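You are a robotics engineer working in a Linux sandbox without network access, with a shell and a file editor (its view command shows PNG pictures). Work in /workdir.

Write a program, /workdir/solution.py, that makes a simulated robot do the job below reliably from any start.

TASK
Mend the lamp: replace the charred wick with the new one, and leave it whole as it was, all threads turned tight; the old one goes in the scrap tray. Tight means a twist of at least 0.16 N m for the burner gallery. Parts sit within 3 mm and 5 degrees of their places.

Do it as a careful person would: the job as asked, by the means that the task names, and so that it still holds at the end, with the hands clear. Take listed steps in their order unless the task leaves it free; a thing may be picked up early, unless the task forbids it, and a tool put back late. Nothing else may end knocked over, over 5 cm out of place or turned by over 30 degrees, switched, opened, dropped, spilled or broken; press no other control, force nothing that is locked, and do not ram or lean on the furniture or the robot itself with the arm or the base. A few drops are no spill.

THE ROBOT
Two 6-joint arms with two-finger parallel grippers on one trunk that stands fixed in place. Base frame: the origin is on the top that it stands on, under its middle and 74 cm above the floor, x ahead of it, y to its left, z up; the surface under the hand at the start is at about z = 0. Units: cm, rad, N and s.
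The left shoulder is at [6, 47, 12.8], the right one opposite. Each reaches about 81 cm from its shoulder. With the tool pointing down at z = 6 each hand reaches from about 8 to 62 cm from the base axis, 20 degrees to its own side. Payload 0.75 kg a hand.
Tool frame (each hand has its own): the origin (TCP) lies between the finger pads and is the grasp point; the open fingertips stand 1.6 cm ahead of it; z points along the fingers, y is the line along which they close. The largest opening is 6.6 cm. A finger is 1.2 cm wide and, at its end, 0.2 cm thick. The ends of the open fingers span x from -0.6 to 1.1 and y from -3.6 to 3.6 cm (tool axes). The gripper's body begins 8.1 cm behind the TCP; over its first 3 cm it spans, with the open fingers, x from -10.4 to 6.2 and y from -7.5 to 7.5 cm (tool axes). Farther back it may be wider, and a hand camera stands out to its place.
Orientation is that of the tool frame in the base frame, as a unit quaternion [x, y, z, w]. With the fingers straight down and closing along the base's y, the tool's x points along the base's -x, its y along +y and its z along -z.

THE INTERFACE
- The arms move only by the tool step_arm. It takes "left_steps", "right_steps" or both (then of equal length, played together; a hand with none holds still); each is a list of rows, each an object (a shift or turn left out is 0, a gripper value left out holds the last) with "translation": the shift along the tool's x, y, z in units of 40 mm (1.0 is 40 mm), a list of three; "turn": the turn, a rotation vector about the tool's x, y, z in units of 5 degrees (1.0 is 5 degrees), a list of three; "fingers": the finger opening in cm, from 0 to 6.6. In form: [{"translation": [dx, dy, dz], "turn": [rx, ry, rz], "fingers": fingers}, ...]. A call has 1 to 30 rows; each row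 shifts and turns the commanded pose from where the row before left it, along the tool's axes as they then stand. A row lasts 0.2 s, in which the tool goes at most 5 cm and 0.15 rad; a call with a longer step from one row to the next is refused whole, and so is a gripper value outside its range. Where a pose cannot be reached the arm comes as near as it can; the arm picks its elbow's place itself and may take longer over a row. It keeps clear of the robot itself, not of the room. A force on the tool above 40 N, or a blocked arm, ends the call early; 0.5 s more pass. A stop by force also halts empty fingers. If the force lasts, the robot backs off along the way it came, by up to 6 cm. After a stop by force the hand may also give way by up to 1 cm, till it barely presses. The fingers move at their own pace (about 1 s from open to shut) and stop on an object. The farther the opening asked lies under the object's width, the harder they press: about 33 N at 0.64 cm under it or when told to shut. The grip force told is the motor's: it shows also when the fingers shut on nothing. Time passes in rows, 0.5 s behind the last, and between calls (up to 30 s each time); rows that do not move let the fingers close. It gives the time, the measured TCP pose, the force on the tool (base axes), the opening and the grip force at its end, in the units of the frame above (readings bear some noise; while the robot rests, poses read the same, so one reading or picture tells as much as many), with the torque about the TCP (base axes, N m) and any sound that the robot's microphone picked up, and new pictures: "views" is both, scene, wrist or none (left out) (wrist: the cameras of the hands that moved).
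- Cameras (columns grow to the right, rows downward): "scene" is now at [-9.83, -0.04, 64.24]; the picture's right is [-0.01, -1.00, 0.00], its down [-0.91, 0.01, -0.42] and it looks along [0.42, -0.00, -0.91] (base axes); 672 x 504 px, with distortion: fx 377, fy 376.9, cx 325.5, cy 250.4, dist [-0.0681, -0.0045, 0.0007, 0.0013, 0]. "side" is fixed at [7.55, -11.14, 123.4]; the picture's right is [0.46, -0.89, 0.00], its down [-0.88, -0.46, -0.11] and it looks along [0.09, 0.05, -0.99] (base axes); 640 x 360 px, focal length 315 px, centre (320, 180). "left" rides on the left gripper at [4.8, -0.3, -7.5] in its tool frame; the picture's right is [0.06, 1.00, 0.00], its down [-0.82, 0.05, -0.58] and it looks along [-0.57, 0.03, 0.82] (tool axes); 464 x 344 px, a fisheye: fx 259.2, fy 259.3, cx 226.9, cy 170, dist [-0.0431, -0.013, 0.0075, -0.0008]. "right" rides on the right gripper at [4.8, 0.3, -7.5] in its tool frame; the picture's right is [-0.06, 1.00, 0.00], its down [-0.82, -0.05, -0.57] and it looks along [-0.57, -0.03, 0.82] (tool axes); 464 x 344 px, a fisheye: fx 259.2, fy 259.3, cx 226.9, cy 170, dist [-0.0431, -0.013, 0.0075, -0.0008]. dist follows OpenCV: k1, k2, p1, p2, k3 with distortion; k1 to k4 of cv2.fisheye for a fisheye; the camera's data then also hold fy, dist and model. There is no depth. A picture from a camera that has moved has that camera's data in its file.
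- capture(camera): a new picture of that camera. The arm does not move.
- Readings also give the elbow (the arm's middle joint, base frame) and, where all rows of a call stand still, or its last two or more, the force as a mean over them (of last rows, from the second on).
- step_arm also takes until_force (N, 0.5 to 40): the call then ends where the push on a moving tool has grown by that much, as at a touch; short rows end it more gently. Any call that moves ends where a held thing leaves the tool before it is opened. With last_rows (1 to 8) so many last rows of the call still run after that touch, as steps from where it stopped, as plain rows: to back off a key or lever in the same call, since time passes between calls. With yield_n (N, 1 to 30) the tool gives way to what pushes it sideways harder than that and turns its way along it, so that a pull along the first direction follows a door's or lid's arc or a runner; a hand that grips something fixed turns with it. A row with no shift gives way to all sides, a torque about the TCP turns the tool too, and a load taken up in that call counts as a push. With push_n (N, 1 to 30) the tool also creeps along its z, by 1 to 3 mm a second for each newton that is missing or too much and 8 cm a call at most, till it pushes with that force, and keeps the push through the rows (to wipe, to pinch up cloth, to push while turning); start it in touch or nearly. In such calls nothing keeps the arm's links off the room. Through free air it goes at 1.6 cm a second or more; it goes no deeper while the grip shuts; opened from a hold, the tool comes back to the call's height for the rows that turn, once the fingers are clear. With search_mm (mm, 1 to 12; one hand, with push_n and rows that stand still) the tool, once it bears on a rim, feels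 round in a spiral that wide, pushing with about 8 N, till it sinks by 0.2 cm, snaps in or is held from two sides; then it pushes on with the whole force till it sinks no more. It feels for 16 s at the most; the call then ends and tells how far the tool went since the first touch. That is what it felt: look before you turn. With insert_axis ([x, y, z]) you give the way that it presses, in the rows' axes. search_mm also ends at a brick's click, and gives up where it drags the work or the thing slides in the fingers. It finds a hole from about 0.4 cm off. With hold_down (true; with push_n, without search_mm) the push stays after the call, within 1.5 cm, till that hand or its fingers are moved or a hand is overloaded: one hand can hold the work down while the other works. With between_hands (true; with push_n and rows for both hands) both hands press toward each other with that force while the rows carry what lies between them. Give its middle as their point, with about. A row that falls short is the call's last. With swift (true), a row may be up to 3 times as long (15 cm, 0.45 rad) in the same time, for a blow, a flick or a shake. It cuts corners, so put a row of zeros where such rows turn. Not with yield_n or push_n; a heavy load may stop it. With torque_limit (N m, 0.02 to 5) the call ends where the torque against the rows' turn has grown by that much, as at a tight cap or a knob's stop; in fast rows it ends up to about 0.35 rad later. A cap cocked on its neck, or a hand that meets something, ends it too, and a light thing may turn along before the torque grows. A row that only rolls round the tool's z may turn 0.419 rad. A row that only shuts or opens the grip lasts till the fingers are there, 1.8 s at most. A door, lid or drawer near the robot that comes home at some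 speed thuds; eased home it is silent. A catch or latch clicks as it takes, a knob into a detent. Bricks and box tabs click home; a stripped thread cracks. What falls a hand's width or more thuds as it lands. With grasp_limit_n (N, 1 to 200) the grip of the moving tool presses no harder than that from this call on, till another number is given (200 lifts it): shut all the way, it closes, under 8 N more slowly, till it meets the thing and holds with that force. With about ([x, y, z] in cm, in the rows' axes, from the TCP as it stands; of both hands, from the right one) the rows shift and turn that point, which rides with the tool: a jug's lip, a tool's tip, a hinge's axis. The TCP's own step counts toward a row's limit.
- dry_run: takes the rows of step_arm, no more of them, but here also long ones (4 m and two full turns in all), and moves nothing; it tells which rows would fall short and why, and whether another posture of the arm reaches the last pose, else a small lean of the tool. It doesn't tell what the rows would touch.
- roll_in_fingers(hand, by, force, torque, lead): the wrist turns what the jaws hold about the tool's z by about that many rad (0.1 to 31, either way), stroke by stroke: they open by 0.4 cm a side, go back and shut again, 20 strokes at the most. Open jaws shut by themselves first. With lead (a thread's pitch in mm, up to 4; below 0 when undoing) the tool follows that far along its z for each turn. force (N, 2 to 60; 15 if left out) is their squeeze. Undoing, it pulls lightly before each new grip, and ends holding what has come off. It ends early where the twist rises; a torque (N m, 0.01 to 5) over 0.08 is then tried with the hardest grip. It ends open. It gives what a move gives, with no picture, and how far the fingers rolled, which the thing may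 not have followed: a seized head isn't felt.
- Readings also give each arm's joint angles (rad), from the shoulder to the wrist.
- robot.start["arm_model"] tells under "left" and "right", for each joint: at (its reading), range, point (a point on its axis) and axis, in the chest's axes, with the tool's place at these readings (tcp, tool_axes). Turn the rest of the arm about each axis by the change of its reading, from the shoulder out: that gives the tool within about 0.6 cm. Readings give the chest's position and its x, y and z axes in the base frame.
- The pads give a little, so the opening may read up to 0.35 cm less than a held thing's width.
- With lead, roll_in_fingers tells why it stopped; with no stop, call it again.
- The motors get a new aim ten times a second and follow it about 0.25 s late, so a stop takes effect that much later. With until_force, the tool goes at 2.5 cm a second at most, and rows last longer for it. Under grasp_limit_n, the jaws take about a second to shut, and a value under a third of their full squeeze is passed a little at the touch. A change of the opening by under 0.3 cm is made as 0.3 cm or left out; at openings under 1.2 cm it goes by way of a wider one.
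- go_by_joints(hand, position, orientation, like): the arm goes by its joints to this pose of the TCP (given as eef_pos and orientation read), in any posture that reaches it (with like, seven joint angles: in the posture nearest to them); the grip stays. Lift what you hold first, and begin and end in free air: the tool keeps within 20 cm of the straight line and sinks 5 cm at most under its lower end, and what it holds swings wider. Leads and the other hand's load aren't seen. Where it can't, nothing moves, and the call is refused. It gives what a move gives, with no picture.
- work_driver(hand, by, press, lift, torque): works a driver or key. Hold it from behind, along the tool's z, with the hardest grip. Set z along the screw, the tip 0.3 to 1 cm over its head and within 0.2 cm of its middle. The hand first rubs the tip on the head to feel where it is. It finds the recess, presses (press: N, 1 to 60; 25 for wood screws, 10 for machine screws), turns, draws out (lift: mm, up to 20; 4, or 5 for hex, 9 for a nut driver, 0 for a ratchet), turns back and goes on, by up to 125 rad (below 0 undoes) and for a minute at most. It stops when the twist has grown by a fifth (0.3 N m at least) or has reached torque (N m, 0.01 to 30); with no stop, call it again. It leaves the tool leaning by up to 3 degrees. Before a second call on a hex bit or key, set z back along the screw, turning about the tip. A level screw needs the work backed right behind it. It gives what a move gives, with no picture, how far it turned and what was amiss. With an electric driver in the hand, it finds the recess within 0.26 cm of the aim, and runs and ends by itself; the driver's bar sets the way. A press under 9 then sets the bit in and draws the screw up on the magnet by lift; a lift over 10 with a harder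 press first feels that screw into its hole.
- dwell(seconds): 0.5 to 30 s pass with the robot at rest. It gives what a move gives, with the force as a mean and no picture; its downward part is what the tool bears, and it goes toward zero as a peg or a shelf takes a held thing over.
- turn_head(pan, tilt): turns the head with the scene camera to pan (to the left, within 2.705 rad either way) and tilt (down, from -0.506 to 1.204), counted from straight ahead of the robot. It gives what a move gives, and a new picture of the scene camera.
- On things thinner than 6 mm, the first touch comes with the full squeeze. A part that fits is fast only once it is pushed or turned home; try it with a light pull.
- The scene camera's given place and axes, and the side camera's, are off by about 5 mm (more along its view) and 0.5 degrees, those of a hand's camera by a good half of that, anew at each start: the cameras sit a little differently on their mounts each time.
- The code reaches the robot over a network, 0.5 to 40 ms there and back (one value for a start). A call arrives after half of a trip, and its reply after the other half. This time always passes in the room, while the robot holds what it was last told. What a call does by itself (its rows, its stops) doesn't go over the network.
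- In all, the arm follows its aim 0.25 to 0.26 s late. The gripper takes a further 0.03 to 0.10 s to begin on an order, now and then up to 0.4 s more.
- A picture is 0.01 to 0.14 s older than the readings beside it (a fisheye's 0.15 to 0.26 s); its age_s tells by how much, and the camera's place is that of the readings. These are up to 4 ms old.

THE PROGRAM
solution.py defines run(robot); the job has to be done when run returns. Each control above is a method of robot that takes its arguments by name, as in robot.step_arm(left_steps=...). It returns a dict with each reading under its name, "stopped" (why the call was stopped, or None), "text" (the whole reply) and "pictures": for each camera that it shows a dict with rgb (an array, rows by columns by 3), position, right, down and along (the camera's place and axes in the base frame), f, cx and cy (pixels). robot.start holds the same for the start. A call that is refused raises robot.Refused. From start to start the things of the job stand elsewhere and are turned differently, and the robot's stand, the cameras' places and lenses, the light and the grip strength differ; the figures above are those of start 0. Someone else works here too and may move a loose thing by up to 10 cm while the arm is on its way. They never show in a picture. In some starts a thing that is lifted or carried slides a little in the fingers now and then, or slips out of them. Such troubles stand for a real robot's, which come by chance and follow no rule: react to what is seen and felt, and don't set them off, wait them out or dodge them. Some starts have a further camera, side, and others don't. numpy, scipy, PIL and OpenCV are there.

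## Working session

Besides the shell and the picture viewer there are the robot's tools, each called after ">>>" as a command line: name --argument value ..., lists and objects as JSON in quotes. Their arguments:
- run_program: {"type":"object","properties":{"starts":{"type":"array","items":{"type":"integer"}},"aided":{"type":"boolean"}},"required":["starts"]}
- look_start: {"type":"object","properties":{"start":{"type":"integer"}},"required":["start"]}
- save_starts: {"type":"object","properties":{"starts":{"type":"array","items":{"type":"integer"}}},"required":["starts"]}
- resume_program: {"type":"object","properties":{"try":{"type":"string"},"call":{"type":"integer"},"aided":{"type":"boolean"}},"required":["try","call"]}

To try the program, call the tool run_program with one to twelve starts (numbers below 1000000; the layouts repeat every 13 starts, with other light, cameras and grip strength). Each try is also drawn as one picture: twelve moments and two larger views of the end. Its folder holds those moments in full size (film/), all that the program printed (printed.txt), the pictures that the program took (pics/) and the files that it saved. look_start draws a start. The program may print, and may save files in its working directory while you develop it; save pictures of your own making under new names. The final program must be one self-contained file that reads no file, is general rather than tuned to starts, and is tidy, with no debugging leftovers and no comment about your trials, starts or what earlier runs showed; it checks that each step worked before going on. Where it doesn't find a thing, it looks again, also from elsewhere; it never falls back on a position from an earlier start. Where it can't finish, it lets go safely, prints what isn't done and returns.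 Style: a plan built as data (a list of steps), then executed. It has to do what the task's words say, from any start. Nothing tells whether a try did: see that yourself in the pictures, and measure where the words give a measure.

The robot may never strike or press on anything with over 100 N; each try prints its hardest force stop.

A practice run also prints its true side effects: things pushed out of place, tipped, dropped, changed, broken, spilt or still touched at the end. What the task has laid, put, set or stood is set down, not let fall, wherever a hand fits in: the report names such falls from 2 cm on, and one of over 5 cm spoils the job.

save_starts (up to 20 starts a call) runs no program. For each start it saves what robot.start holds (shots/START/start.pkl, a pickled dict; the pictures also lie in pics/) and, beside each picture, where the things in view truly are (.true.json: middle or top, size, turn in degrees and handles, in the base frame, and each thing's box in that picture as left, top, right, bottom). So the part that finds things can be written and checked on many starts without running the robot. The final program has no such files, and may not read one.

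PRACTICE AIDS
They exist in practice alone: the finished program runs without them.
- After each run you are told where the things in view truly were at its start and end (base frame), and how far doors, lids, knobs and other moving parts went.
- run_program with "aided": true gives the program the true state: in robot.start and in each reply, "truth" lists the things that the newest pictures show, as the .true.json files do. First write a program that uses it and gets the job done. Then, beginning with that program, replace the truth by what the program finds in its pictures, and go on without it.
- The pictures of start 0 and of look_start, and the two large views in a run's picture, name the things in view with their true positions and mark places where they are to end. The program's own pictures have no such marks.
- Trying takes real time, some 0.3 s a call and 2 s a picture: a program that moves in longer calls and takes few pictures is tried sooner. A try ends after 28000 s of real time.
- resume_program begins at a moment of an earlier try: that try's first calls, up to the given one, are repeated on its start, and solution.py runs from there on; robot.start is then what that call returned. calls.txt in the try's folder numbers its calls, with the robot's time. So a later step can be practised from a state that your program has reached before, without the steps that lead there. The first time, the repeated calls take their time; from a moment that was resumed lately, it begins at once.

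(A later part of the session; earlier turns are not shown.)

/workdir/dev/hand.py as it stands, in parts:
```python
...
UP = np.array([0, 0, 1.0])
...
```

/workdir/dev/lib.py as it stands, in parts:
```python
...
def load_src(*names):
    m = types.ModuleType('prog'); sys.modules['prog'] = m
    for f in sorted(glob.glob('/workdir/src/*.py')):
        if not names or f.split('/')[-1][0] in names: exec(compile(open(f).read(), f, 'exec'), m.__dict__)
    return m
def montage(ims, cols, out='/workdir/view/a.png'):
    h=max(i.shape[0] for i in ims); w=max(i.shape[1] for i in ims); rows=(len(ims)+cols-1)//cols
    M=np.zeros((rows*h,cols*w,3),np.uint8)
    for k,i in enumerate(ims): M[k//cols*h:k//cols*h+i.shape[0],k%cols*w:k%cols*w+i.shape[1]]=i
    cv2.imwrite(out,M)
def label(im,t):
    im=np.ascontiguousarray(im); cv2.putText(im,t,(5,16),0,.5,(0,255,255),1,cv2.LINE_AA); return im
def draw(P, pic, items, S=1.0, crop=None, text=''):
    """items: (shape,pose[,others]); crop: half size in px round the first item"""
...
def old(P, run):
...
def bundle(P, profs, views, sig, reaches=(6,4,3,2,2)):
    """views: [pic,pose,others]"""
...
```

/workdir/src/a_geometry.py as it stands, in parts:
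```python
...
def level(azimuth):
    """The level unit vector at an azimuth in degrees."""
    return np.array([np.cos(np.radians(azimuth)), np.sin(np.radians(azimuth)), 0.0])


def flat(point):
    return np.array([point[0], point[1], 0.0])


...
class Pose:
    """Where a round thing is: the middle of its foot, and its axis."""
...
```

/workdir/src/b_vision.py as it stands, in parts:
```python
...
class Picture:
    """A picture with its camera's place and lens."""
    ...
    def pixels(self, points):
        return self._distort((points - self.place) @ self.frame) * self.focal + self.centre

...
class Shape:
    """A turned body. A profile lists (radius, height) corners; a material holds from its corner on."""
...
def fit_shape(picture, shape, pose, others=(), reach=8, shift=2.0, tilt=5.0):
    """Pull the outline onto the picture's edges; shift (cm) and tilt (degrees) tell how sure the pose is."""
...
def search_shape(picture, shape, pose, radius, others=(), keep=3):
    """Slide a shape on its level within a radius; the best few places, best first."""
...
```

View /workdir/view/a.png

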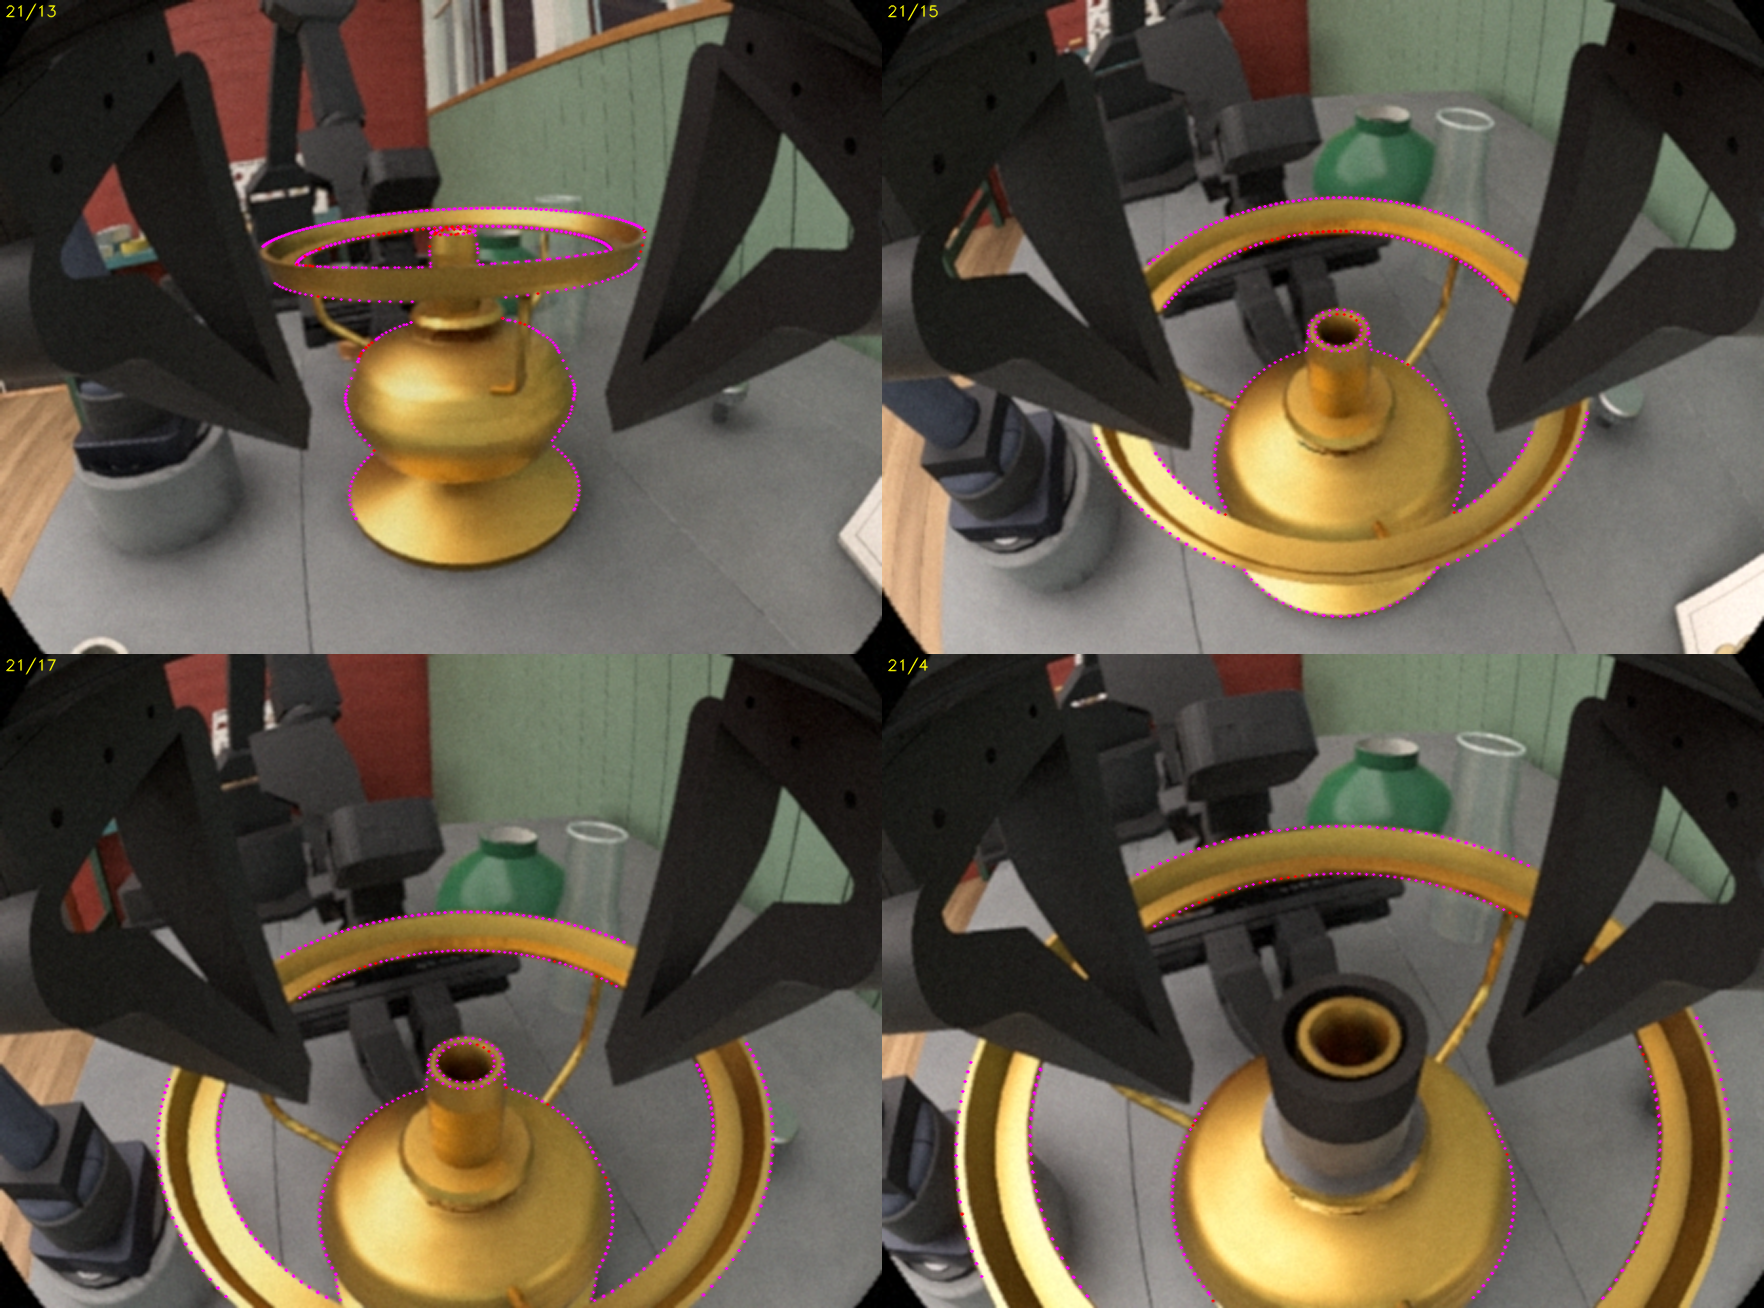

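```bash
cd /workdir/dev; cat > b2.py <<'E'
from lib import *
P=load_src('a','b'); UP=P.UP
R={r:old(P,r) for r in (7,8,13,14,18,19,20,21,22,25,29)}
BASE=P.Shape([(0.0, 0.0, 'vague'), (6.11, 0.0), (6.2, 0.53, 'brass'), (2.2, 2.4), (2.2, 3.2), (4.02, 3.68), (4.88, 4.61), (5.43, 5.66), (5.52, 6.4), (4.69, 8.12), (4.07, 8.59), (2.9, 9.1), (2.0, 9.3, 'vague'), (2.05, 10.4), (1.03, 10.4, 'brass'), (1.05, 12.98), (0.96, 13.78, 'gilt'), (0.74, 13.78, 'dark'), (0.74, 10.5), (0.0, 10.5)], [(6.86, 13.06, 'brass'), (7.97, 12.93), (8.25, 14.0), (7.8, 13.23), (6.85, 13.1)])
parts={
'burner gallery':([[(1.9,0,'vague'),(2.7,0,'brass'),(2.72,1.5),(2.85,3.0),(2.75,3.0),(2.6,1.5),(2.05,1.5),(2.05,4.0,'gilt'),(1.65,4.0,'dark'),(1.65,1.5),(1.9,0)]],4.0,[(21,[0,1,2]),(19,[5,6,7,8,9,10,11]),(22,[6,7,8,9,10,11])],(2.05,4.0)),
'new wick':([[(1.1,0,'vague'),(1.9,0),(1.9,0.2),(1.5,0.2,'plain'),(1.5,1.4,'blue'),(1.5,1.65,'plain'),(1.5,3.6,'white'),(1.12,3.6,'dark'),(1.1,0)]],3.6,[(21,range(18,30)),(22,[0,1,2])],(1.5,3.6)),
'flame spreader':([[(0,0,'vague'),(0.7,0),(0.7,2.1),(1.7,2.1,'mirror'),(1.78,3.1,'bevel'),(1.6,3.3,'mirror'),(0,3.3)]],3.3,[(29,[1,2,3,4,5,6]),(14,[1,3]),(8,[9,10,11,12,13]),(13,[3,4,5])],(1.78,3.1)),
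'lamp chimney':([[(2.4,0,'mirror'),(2.45,1.5),(2.95,4),(2.5,7),(2.0,10),(1.98,13.26,'white'),(2.06,13.5),(1.8,13.5),(1.85,13.27)]],13.5,[(8,range(0,9)),(7,range(19,25))],(2.06,13.5)),
'lamp shade':([[(7.6,0,'green'),(7.45,1.6),(6.8,3.2),(5.68,4.7),(4.3,5.9),(2.95,6.65),(2.95,8.2),(2.79,8.2,'white'),(2.7,6.7,'vague'),(0,6.7)]],8.2,[(7,range(0,19))],(7.6,0)),
}
ims=[]
for name,(profs,H,sel,fix) in parts.items():
    if len(sys.argv)>1 and not any(a in name for a in sys.argv[1:]): continue
    views=[]; sh=P.Shape(*profs)
    for r,idx in sel:
        for i in idx:
            pic=R[r][i]; t=pic.truth.get(name)
            if not t or t['tilt']>5: print('skip',pic.id); continue
            p=P.Pose(np.array(t['centre'])-H/2*UP,UP); oth=[]
            if 'lamp base' in pic.truth and 'shade' not in name and np.linalg.norm(P.flat(pic.truth['lamp base']['centre'])-P.flat(p.foot))<5:
                oth=[(BASE,P.fit_shape(pic,BASE,P.Pose(P.flat(pic.truth['lamp base']['centre']),UP),(),12))]
            c=P.search_shape(pic,sh,p,1.2,oth)
            if not c: continue
            s=P.fit_shape(pic,sh,c[0][1],oth,8,tilt=2); views.append([pic,s,oth,dict(tilt=1.0+t['tilt'])])
    print(name); pr=bundle(P,profs,views,lambda r,z:(.002,.002) if (r,z)==fix else (.1,.002) if z in (0,H) else (.1,.2))
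    sh=P.Shape(*pr)
    for pic,s,o,_ in views: print(pic.id,s.at(H/2)-pic.truth[name]['centre'],s.axis[:2]*57.3,pic.truth[name]['tilt'],s.count,round(s.share,2))
    n=len(views)
    ims+=[cv2.resize(draw(P,v[0],[(sh,v[1],v[2])],3 if H<5 else 1.5,70 if H<5 else 140,text=v[0].id),(420,420)) for v in [views[i*(n-1)//3] for i in range(4)]]
montage(ims,4)
E
time python3 b2.py gallery wick spreader
```

```text
burner gallery
6 share 0.545; 4 share 0.763; 3 share 0.764; 2 share 0.765; 2 share 0.763; 
(1.79±0.01,-0.00±0.00)  (2.82±0.01,-0.00±0.00)  (2.80±0.03,1.49±0.19)  (2.94±0.01,2.80±0.01)  (2.76±0.08,2.92±0.11)  (2.53±0.06,1.41±0.16)  (1.86±0.07,1.55±0.20)  (2.05±0.00,4.00±0.00)  (1.71±0.00,4.00±0.00)  (1.67±0.04,1.49±0.19)  (1.79±0.01,-0.00±0.00)
[[(1.79, -0.0, 'vague'), (2.82, -0.0, 'brass'), (2.8, 1.49), (2.94, 2.8), (2.76, 2.92), (2.53, 1.41), (1.86, 1.55), (2.05, 4.0, 'gilt'), (1.71, 4.0, 'dark'), (1.67, 1.49), (1.79, -0.0)]]
21/0 [-0.73  0.58 -0.27] [-0.22 -0.42] 1 215 0.77
21/1 [-0.73  0.62 -0.27] [-0.01  0.75] 0 223 0.74
21/2 [-0.71  0.57 -0.48] [-0.68  1.26] 0 158 0.71
19/5 [-0.07  0.22 -0.22] [0.3  0.28] 0 191 0.83
19/6 [ 0.    0.16 -0.28] [-0.24 -0.11] 1 189 0.84
19/7 [ 0.16 -0.17 -0.29] [-0.61 -0.09] 1 190 0.68
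19/8 [ 0.29 -0.13 -0.25] [0.4  0.63] 0 181 0.69
19/9 [ 0.21 -0.3  -0.45] [0.95 2.75] 0 169 0.77
19/10 [ 0.21 -0.22 -0.22] [1.46 2.41] 0 118 0.69
19/11 [ 0.17 -0.14 -0.29] [1.18 2.89] 0 129 0.76
22/6 [-0.71  0.66 -0.38] [-0.61  0.32] 0 175 0.67
22/7 [-0.75  0.64 -0.25] [-0.16  0.79] 0 219 0.73
22/8 [-0.69  0.68 -0.25] [-0.22  0.61] 0 204 0.74
22/9 [-0.08  0.18 -0.22] [0.25 0.83] 0 198 0.88
22/10 [-0.05  0.15 -0.23] [0.25 0.56] 0 193 0.85
22/11 [-0.06  0.13 -0.16] [0.22 0.69] 0 195 0.85
new wick
6 share 0.754; 4 share 0.94; 3 share 0.942; 2 share 0.944; 2 share 0.944; 
(0.93±0.04,-0.00±0.00)  (1.90±0.10,0.00±0.00)  (1.90±0.10,0.20±0.20)  (1.50±0.10,0.20±0.20)  (1.51±0.01,1.70±0.02)  (1.46±0.01,1.92±0.02)  (1.50±0.00,3.60±0.00)  (1.14±0.00,3.60±0.00)  (0.93±0.04,-0.00±0.00)
[[(0.93, -0.0, 'vague'), (1.9, 0.0), (1.9, 0.2), (1.5, 0.2, 'plain'), (1.51, 1.7, 'blue'), (1.46, 1.92, 'plain'), (1.5, 3.6, 'white'), (1.14, 3.6, 'dark'), (0.93, -0.0)]]
21/18 [-0.37 -0.01  0.28] [-0.06  0.46] 0 59 0.94
21/19 [-0.33  0.12  0.19] [0.11 0.58] 0 86 0.95
21/20 [-0.08  0.17 -0.03] [-0.25  0.55] 0 112 0.98
21/21 [0.12 0.32 0.06] [ 1.74 -0.08] 0 118 0.93
21/22 [-0.32  0.19  0.16] [-0.1  0.9] 0 117 0.95
21/23 [-0.4   0.19  0.19] [-0.01  1.08] 0 132 0.94
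21/24 [-0.32  0.2   0.16] [-0.15  0.88] 0 130 0.96
21/25 [-0.35  0.29  0.15] [-0.07  0.54] 0 166 0.97
21/26 [-0.3   0.3   0.12] [-0.31  0.64] 0 132 0.96
21/27 [-0.41  0.21  0.22] [-0.67 -0.31] 1 125 0.92
21/28 [-0.23 -0.11  0.17] [ 0.09 -0.03] 0 127 0.93
21/29 [-0.21 -0.14  0.18] [-0.16  0.06] 0 126 0.93
22/0 [-0.11 -0.13  0.19] [-0.19  0.2 ] 0 127 0.93
22/1 [-0.19 -0.12  0.12] [0.29 0.41] 0 127 0.94
22/2 [-0.18 -0.09  0.1 ] [-0.1   0.25] 0 126 0.93
flame spreader
6 share 0.768; 4 share 0.825; 3 share 0.83; 2 share 0.841; 2 share 0.847; 
(0.00±0.00,0.00±0.00)  (0.68±0.04,0.00±0.00)  (0.70±0.10,2.10±0.20)  (1.77±0.01,2.22±0.02)  (1.78±0.00,3.10±0.00)  (1.64±0.00,3.30±0.00)  (0.00±0.00,3.30±0.00)
[[(0.0, 0.0, 'vague'), (0.68, 0.0), (0.7, 2.1), (1.77, 2.22, 'mirror'), (1.78, 3.1, 'bevel'), (1.64, 3.3, 'mirror'), (0.0, 3.3)]]
29/1 [-0.12 -0.46 -0.04] [0.63 0.87] 0 108 0.86
29/2 [-0.03 -0.44 -0.03] [0.66 0.92] 0 143 0.92
29/3 [-0.06 -0.43 -0.02] [-1.22  1.93] 2 94 0.97
29/4 [-0.12 -0.04 -0.01] [-1.04  2.17] 2 90 0.92
29/5 [-0.12  0.   -0.03] [-0.69  1.67] 2 83 0.85
29/6 [-0.12 -0.06  0.05] [-1.4   2.09] 2 90 0.94
14/1 [-0.1  -0.09  0.05] [-0.19  0.2 ] 1 109 0.95
14/3 [-0.07 -0.38  0.01] [-0.31  0.27] 0 105 0.9
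8/9 [-0.   -0.01 -0.08] [ 0.48 -0.91] 0 71 0.91
8/10 [-0.04  0.1  -0.09] [ 0.1  -0.46] 0 77 0.8
8/11 [-0.1   0.42  0.12] [-0.53  3.48] 0 78 0.67
8/12 [-0.07  0.21 -0.  ] [-0.34 -1.29] 0 125 0.82
8/13 [-0.06  0.2   0.01] [-0.76 -1.77] 0 77 0.79
13/3 [-0.34 -0.63  0.56] [ 0.06 -1.02] 0 64 0.63
13/4 [-0.09 -0.06 -0.02] [0.43 1.06] 0 125 0.81
13/5 [-0.05  0.05  0.01] [0.46 0.6 ] 0 77 0.83
real	0m8.265s
user	0m8.087s
sys	0m0.289s
```

View /workdir/view/a.png

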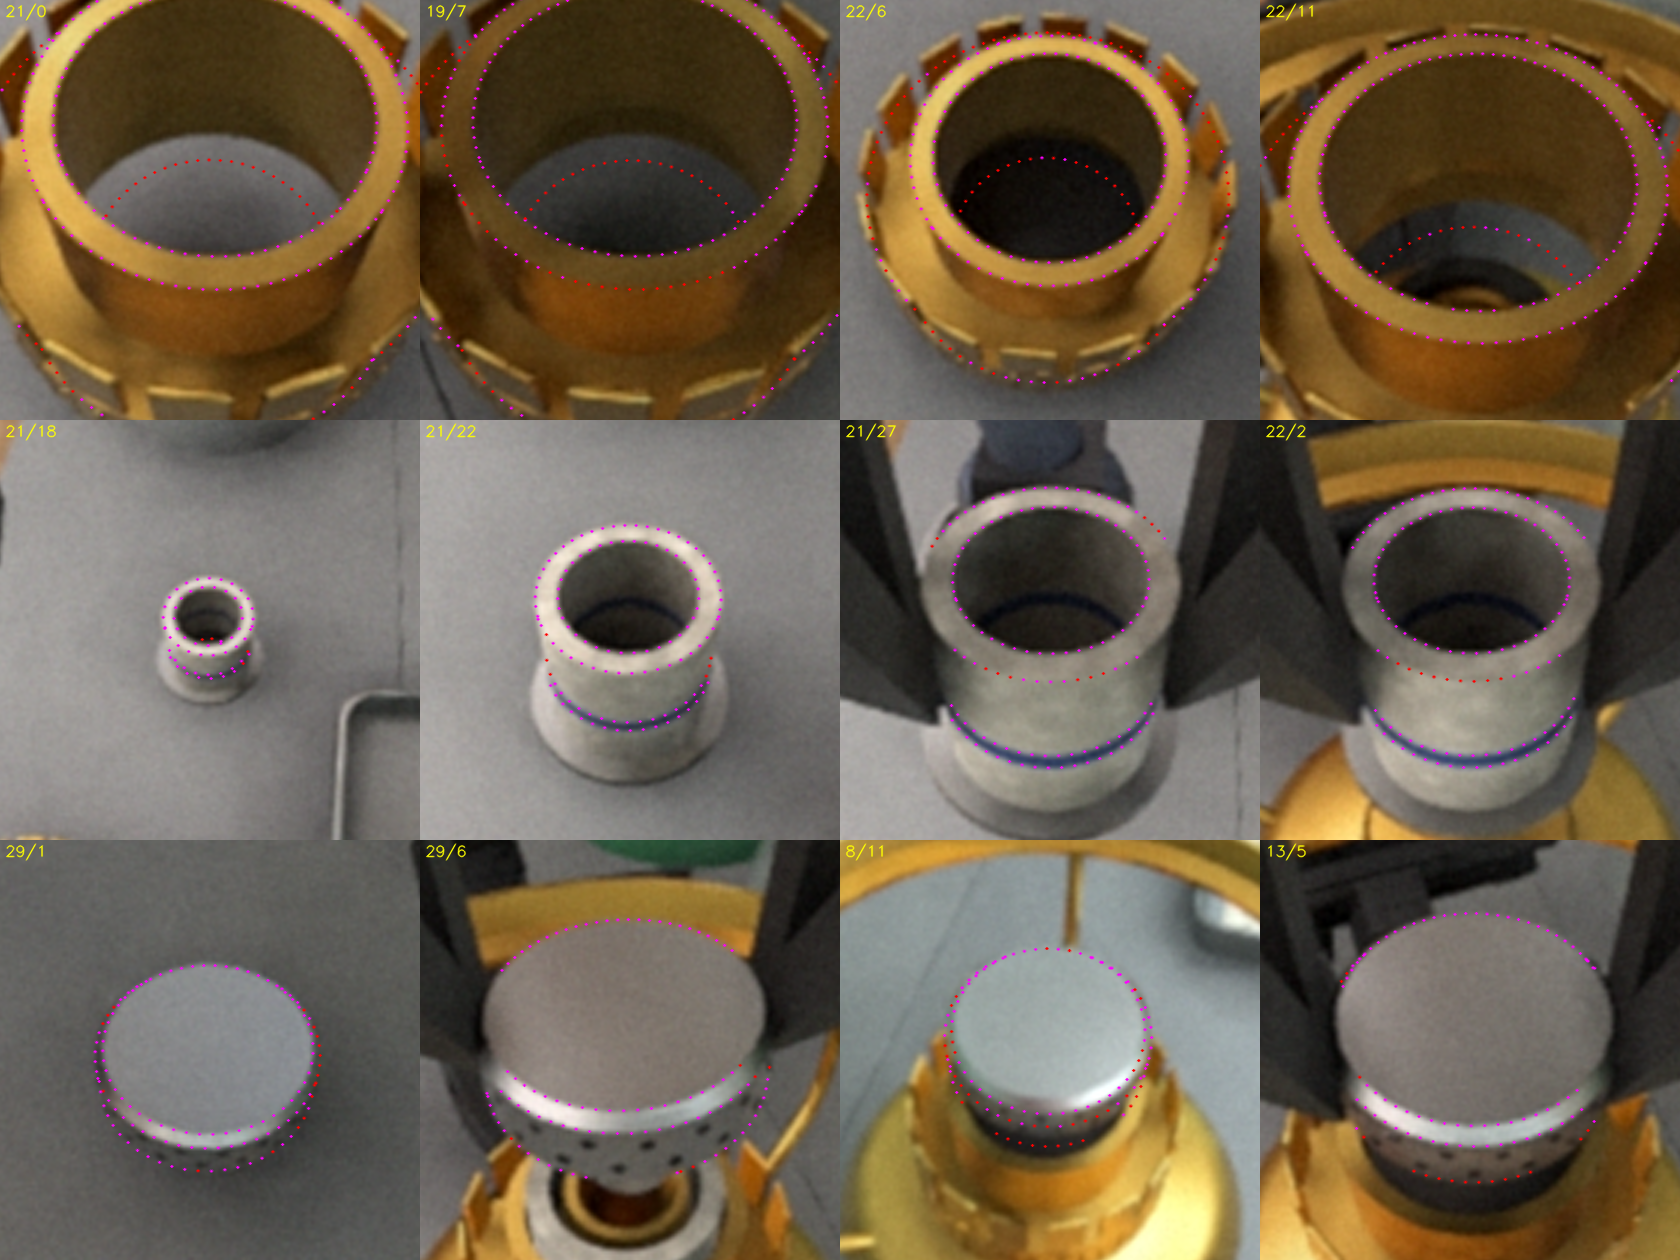

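```bash
cd /workdir/dev; python3 - <<'E'
s=open('b2.py').read()
s=s.replace("[[(1.9,0,'vague'),(2.7,0,'brass'),(2.72,1.5),(2.85,3.0),(2.75,3.0),(2.6,1.5),(2.05,1.5),(2.05,4.0,'gilt'),(1.65,4.0,'dark'),(1.65,1.5),(1.9,0)]]","[[(2.1,0,'vague'),(2.7,0,'brass'),(2.72,1.7),(2.85,3.3),(2.78,3.3),(2.6,1.7),(2.0,1.7),(2.0,4.0,'gilt'),(1.66,4.0,'dark'),(1.66,1.5,'vague'),(2.1,1.5),(2.1,0)]]").replace("(2.05,4.0)),","(2.0,4.0)),")
open('b2.py','w').write(s)
E
python3 b2.py gallery chimney shade
```

```text
burner gallery
6 share 0.793; 4 share 0.848; 3 share 0.886; 2 share 0.887; 2 share 0.883; 
(2.04±0.07,-0.00±0.00)  (2.74±0.01,-0.00±0.00)  (2.67±0.04,1.73±0.19)  (2.89±0.00,3.37±0.01)  (2.76±0.09,3.21±0.09)  (2.60±0.07,1.70±0.17)  (1.83±0.06,1.75±0.20)  (2.00±0.00,4.00±0.00)  (1.67±0.00,4.00±0.00)  (1.54±0.03,1.31±0.09)  (2.10±0.10,1.50±0.20)  (2.04±0.07,-0.00±0.00)
[[(2.04, -0.0, 'vague'), (2.74, -0.0, 'brass'), (2.67, 1.73), (2.89, 3.37), (2.76, 3.21), (2.6, 1.7), (1.83, 1.75), (2.0, 4.0, 'gilt'), (1.67, 4.0, 'dark'), (1.54, 1.31, 'vague'), (2.1, 1.5), (2.04, -0.0)]]
21/0 [-0.69  0.47 -0.11] [-0.26 -0.47] 1 270 0.89
21/1 [-0.69  0.51 -0.11] [-0.13  0.53] 0 271 0.86
21/2 [-0.71  0.5  -0.23] [0.28 0.31] 0 193 0.87
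19/5 [-0.11  0.13 -0.07] [ 0.27 -0.15] 0 234 0.94
19/6 [-0.04  0.06 -0.12] [-0.23 -0.28] 1 203 0.94
19/7 [ 0.11 -0.27 -0.13] [-0.65 -0.14] 1 235 0.79
19/8 [ 0.23 -0.23 -0.08] [0.3  0.13] 0 233 0.83
19/9 [ 0.16 -0.34 -0.23] [1.08 0.92] 0 177 0.85
19/10 [ 0.13 -0.36 -0.07] [1.28 2.35] 0 151 0.8
19/11 [ 0.12 -0.28 -0.13] [1.32 2.04] 0 153 0.81
22/6 [-0.7   0.56 -0.14] [0.03 0.13] 0 226 0.89
22/7 [-0.71  0.55 -0.09] [-0.06  0.47] 0 272 0.87
22/8 [-0.66  0.59 -0.09] [-0.06  0.27] 0 252 0.87
22/9 [-0.12  0.07 -0.06] [0.28 0.8 ] 0 192 0.98
22/10 [-0.09  0.04 -0.07] [0.27 0.48] 0 190 0.97
22/11 [-0.1   0.02  0.01] [0.21 0.7 ] 0 195 0.97
lamp chimney
6 share 0.722; 4 share 0.805; 3 share 0.811; 2 share 0.825; 2 share 0.839; 
(2.50±0.02,-0.00±0.00)  (2.64±0.03,1.43±0.18)  (2.98±0.01,4.65±0.05)  (2.49±0.02,6.95±0.10)  (2.06±0.01,9.19±0.07)  (2.02±0.01,13.34±0.01)  (2.06±0.00,13.50±0.00)  (1.83±0.01,13.50±0.00)  (1.86±0.01,13.32±0.01)
[[(2.5, -0.0, 'mirror'), (2.64, 1.43), (2.98, 4.65), (2.49, 6.95), (2.06, 9.19), (2.02, 13.34, 'white'), (2.06, 13.5), (1.83, 13.5), (1.86, 13.32)]]
8/0 [-0.05  0.28  0.02] [-0.06  0.5 ] 0 172 0.97
8/1 [-0.05  0.26  0.11] [-0.02  0.02] 0 208 0.75
8/2 [-0.03  0.28 -0.06] [0.77 0.04] 1 169 0.79
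8/3 [-0.02  0.25 -0.  ] [ 0.8  -0.03] 1 164 0.77
8/4 [-0.07  0.07 -0.07] [0.8  0.43] 0 153 0.7
8/5 [-0.    0.26  0.04] [0.6  0.24] 1 165 0.76
8/6 [-0.09  0.16 -0.04] [0.54 0.25] 1 200 0.94
8/7 [-0.14  0.09 -0.11] [ 0.4  -0.27] 0 243 0.88
8/8 [-0.11  0.11 -0.1 ] [-0.11  0.3 ] 0 157 0.95
7/19 [-0.26 -0.14 -0.06] [0.21 0.27] 0 120 0.85
7/20 [ 0.01  0.4  -0.02] [-0.45 -0.3 ] 0 143 0.83
7/21 [ 0.47  0.23 -0.17] [ 2.26 -0.57] 0 59 0.72
7/22 [-0.03 -0.56 -0.04] [-0.08 -0.12] 0 143 0.81
7/23 [-0.17 -0.05  0.08] [-0.17 -0.33] 0 154 0.96
7/24 [-0.17 -0.02  0.13] [-0.41 -0.46] 0 174 0.92
lamp shade
6 share 0.618; 4 share 0.756; 3 share 0.796; 2 share 0.802; 2 share 0.8; 
(7.60±0.00,0.00±0.00)  (7.46±0.01,1.72±0.03)  (6.79±0.06,2.93±0.11)  (5.89±0.02,4.60±0.02)  (4.26±0.08,5.64±0.07)  (2.93±0.04,6.59±0.07)  (3.05±0.01,8.20±0.00)  (2.80±0.01,8.20±0.00)  (2.70±0.10,6.70±0.20)  (0.00±0.00,6.70±0.00)
[[(7.6, 0.0, 'green'), (7.46, 1.72), (6.79, 2.93), (5.89, 4.6), (4.26, 5.64), (2.93, 6.59), (3.05, 8.2), (2.8, 8.2, 'white'), (2.7, 6.7, 'vague'), (0.0, 6.7)]]
7/0 [0.69 2.13 0.48] [-3.79 -1.06] 0 126 0.86
7/1 [ 0.07  0.8  -0.07] [ 0.79 -0.08] 0 184 0.77
7/2 [-0.22  0.13 -0.32] [0.27 0.7 ] 0 156 0.86
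7/3 [-0.2   0.03 -0.36] [0.34 0.63] 0 128 0.81
7/4 [-0.19  0.07 -0.37] [0.23 0.44] 0 123 0.79
7/5 [-1.33 -0.4  -0.33] [ 1.05 -1.5 ] 0 117 0.73
7/6 [ 0.26 -0.7  -0.16] [-0.96 -0.34] 0 156 0.65
7/7 [ 0.21  0.01 -0.37] [ 0.3  -0.57] 0 143 0.76
7/8 [-0.01  0.18 -0.39] [-0.01 -0.03] 0 140 0.81
7/9 [-0.03  0.24 -0.4 ] [ 0.26 -0.52] 0 128 0.8
7/10 [-0.11  0.43  0.01] [ 0.04 -1.97] 0 114 0.8
7/11 [ 0.    0.12 -0.21] [ 0.26 -0.94] 0 155 0.75
7/12 [ 0.02  0.07 -0.19] [ 0.3  -0.97] 0 167 0.71
7/13 [-0.01 -0.04 -0.14] [-0.1   0.21] 0 129 0.65
7/14 [ 0.1   0.   -0.14] [ 0.65 -0.21] 1 167 0.84
7/15 [ 0.14  0.08 -0.18] [ 0.61 -0.34] 1 175 0.88
7/16 [ 0.18 -0.06 -0.28] [0.43 0.21] 0 181 0.91
7/17 [ 0.15 -0.09 -0.25] [ 0.65 -0.45] 0 204 0.86
7/18 [ 0.15 -0.   -0.51] [ 0.51 -0.22] 0 143 0.97
```

View /workdir/view/a.png

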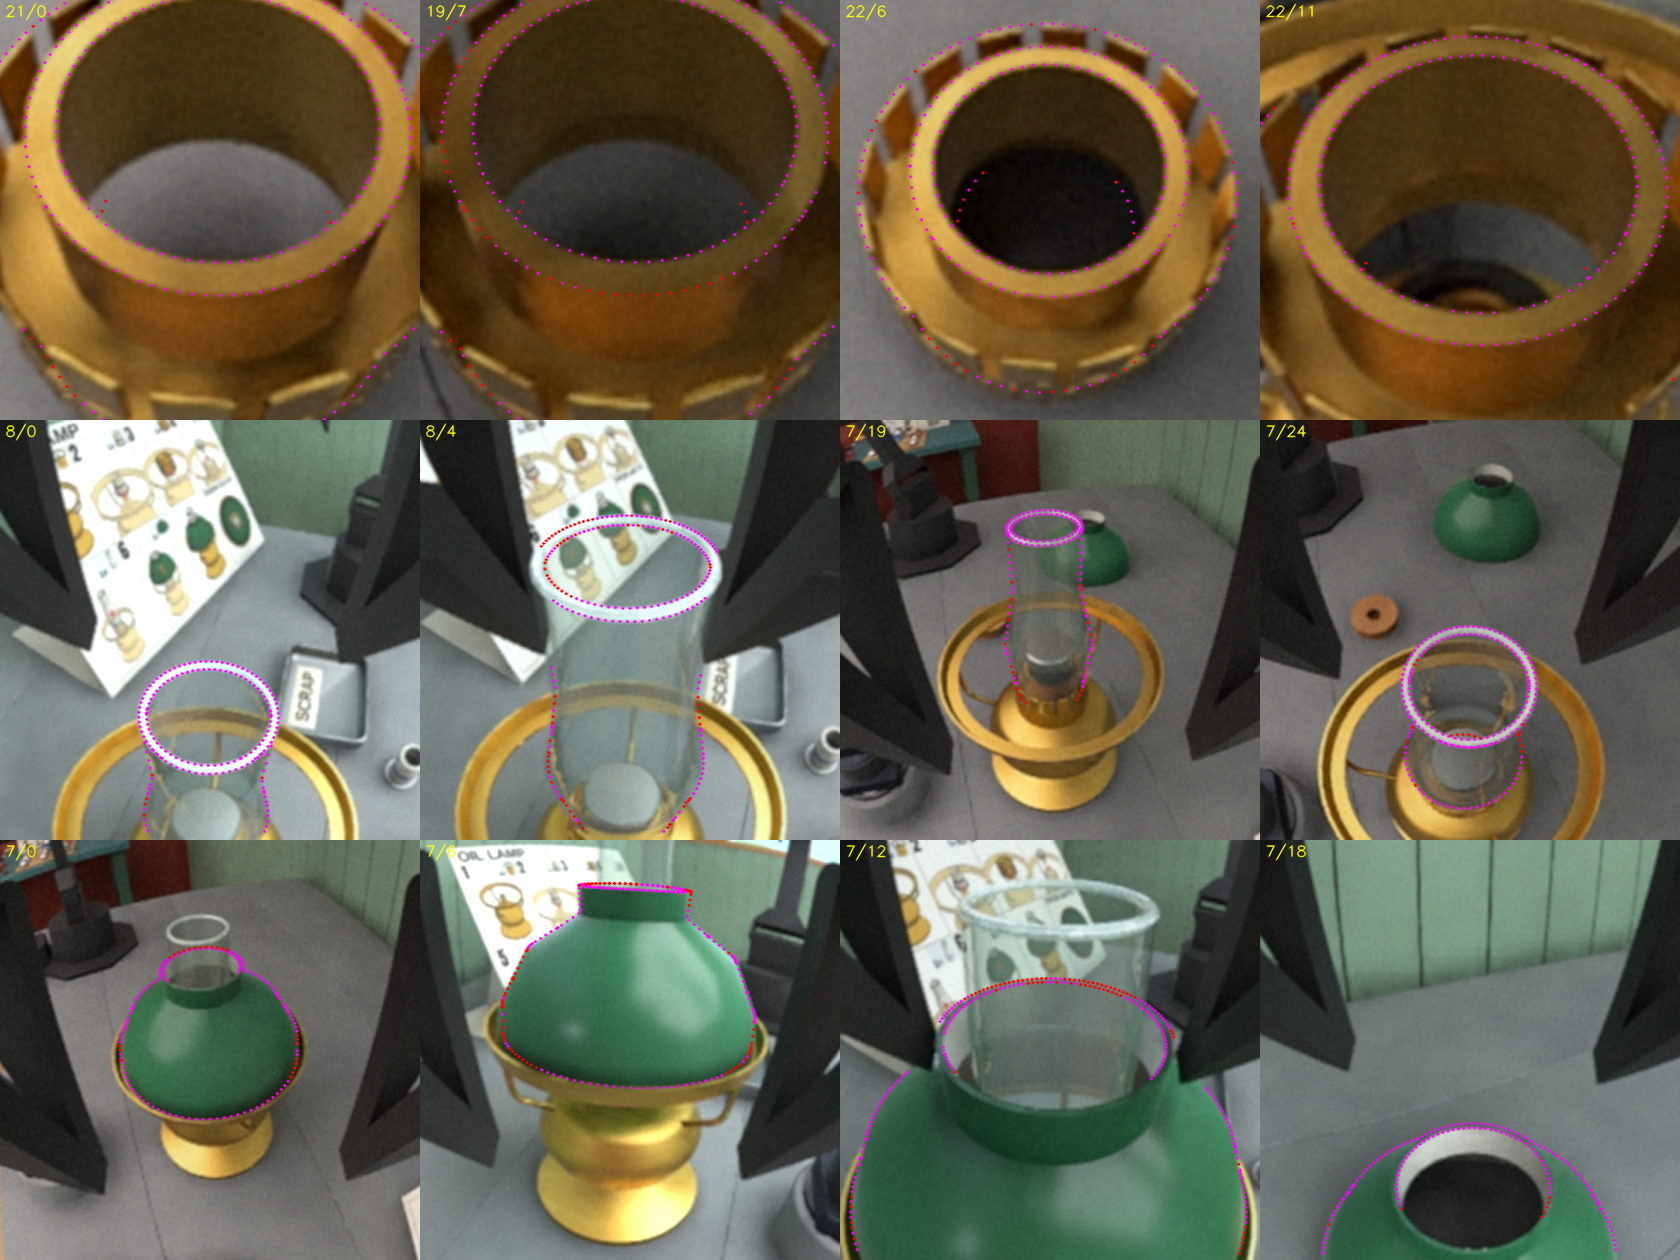

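```bash
cd /workdir/dev; cat > s1.py <<'E'
from lib import *
P=load_src('a','b'); UP=P.UP
def shot(s):
    st=pickle.load(open(f'/workdir/shots/{s}/start.pkl','rb')); 
    tr={t['name']:t for f in glob.glob(f'/workdir/shots/{s}/pics/*.true.json') for t in json.load(open(f))['things']}
    return st,P.Picture(st['pictures']['scene']),tr
if __name__=='__main__':
    ims=[]
    for s in (0,1,2,7,11,20,23,30):
        st,pic,tr=shot(s)
        X,Y=np.meshgrid(np.arange(62,-12,-.2),np.arange(25,-65,-.2),indexing='ij')
        uv=pic.pixels(np.stack([X,Y,0*X+1],-1))
        im=cv2.remap(pic.rgb[...,::-1],uv[...,0].astype('f4'),uv[...,1].astype('f4'),cv2.INTER_CUBIC)
        t=tr['leaflet']; a=P.level(t['yaw']); b=np.cross(UP,a); c=np.array(t['centre'])
        box=np.array([c+i*21*a+j*9.65*b for i,j in ((1,1),(1,-1),(-1,-1),(-1,1))])
        cv2.polylines(im,[np.c_[(25-box[:,1])*5,(62-box[:,0])*5].astype('i4')],True,(0,0,255),1)
        ims.append(label(im,str(s))); print(s,pic.place,tr['scrap tray']['yaw'],t['yaw'])
    montage(ims,4)
E
python3 s1.py
```

```text
0 [-9.83 -0.04 64.24] -89.0 -102.0
1 [-9.6  -1.64 64.62] -114.0 -78.0
2 [-9.14 -1.41 65.01] -76.0 -91.0
7 [-18.59 -26.66 118.36] -102.0 -81.0
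11 [-10.64  -4.19  64.82] -99.0 -94.0
20 [-9.66 -1.78 64.61] -102.0 -81.0
23 [-10.16  -0.87  64.03] -98.0 -94.0
30 [-10.63  -2.    63.88] -111.0 -90.0
```

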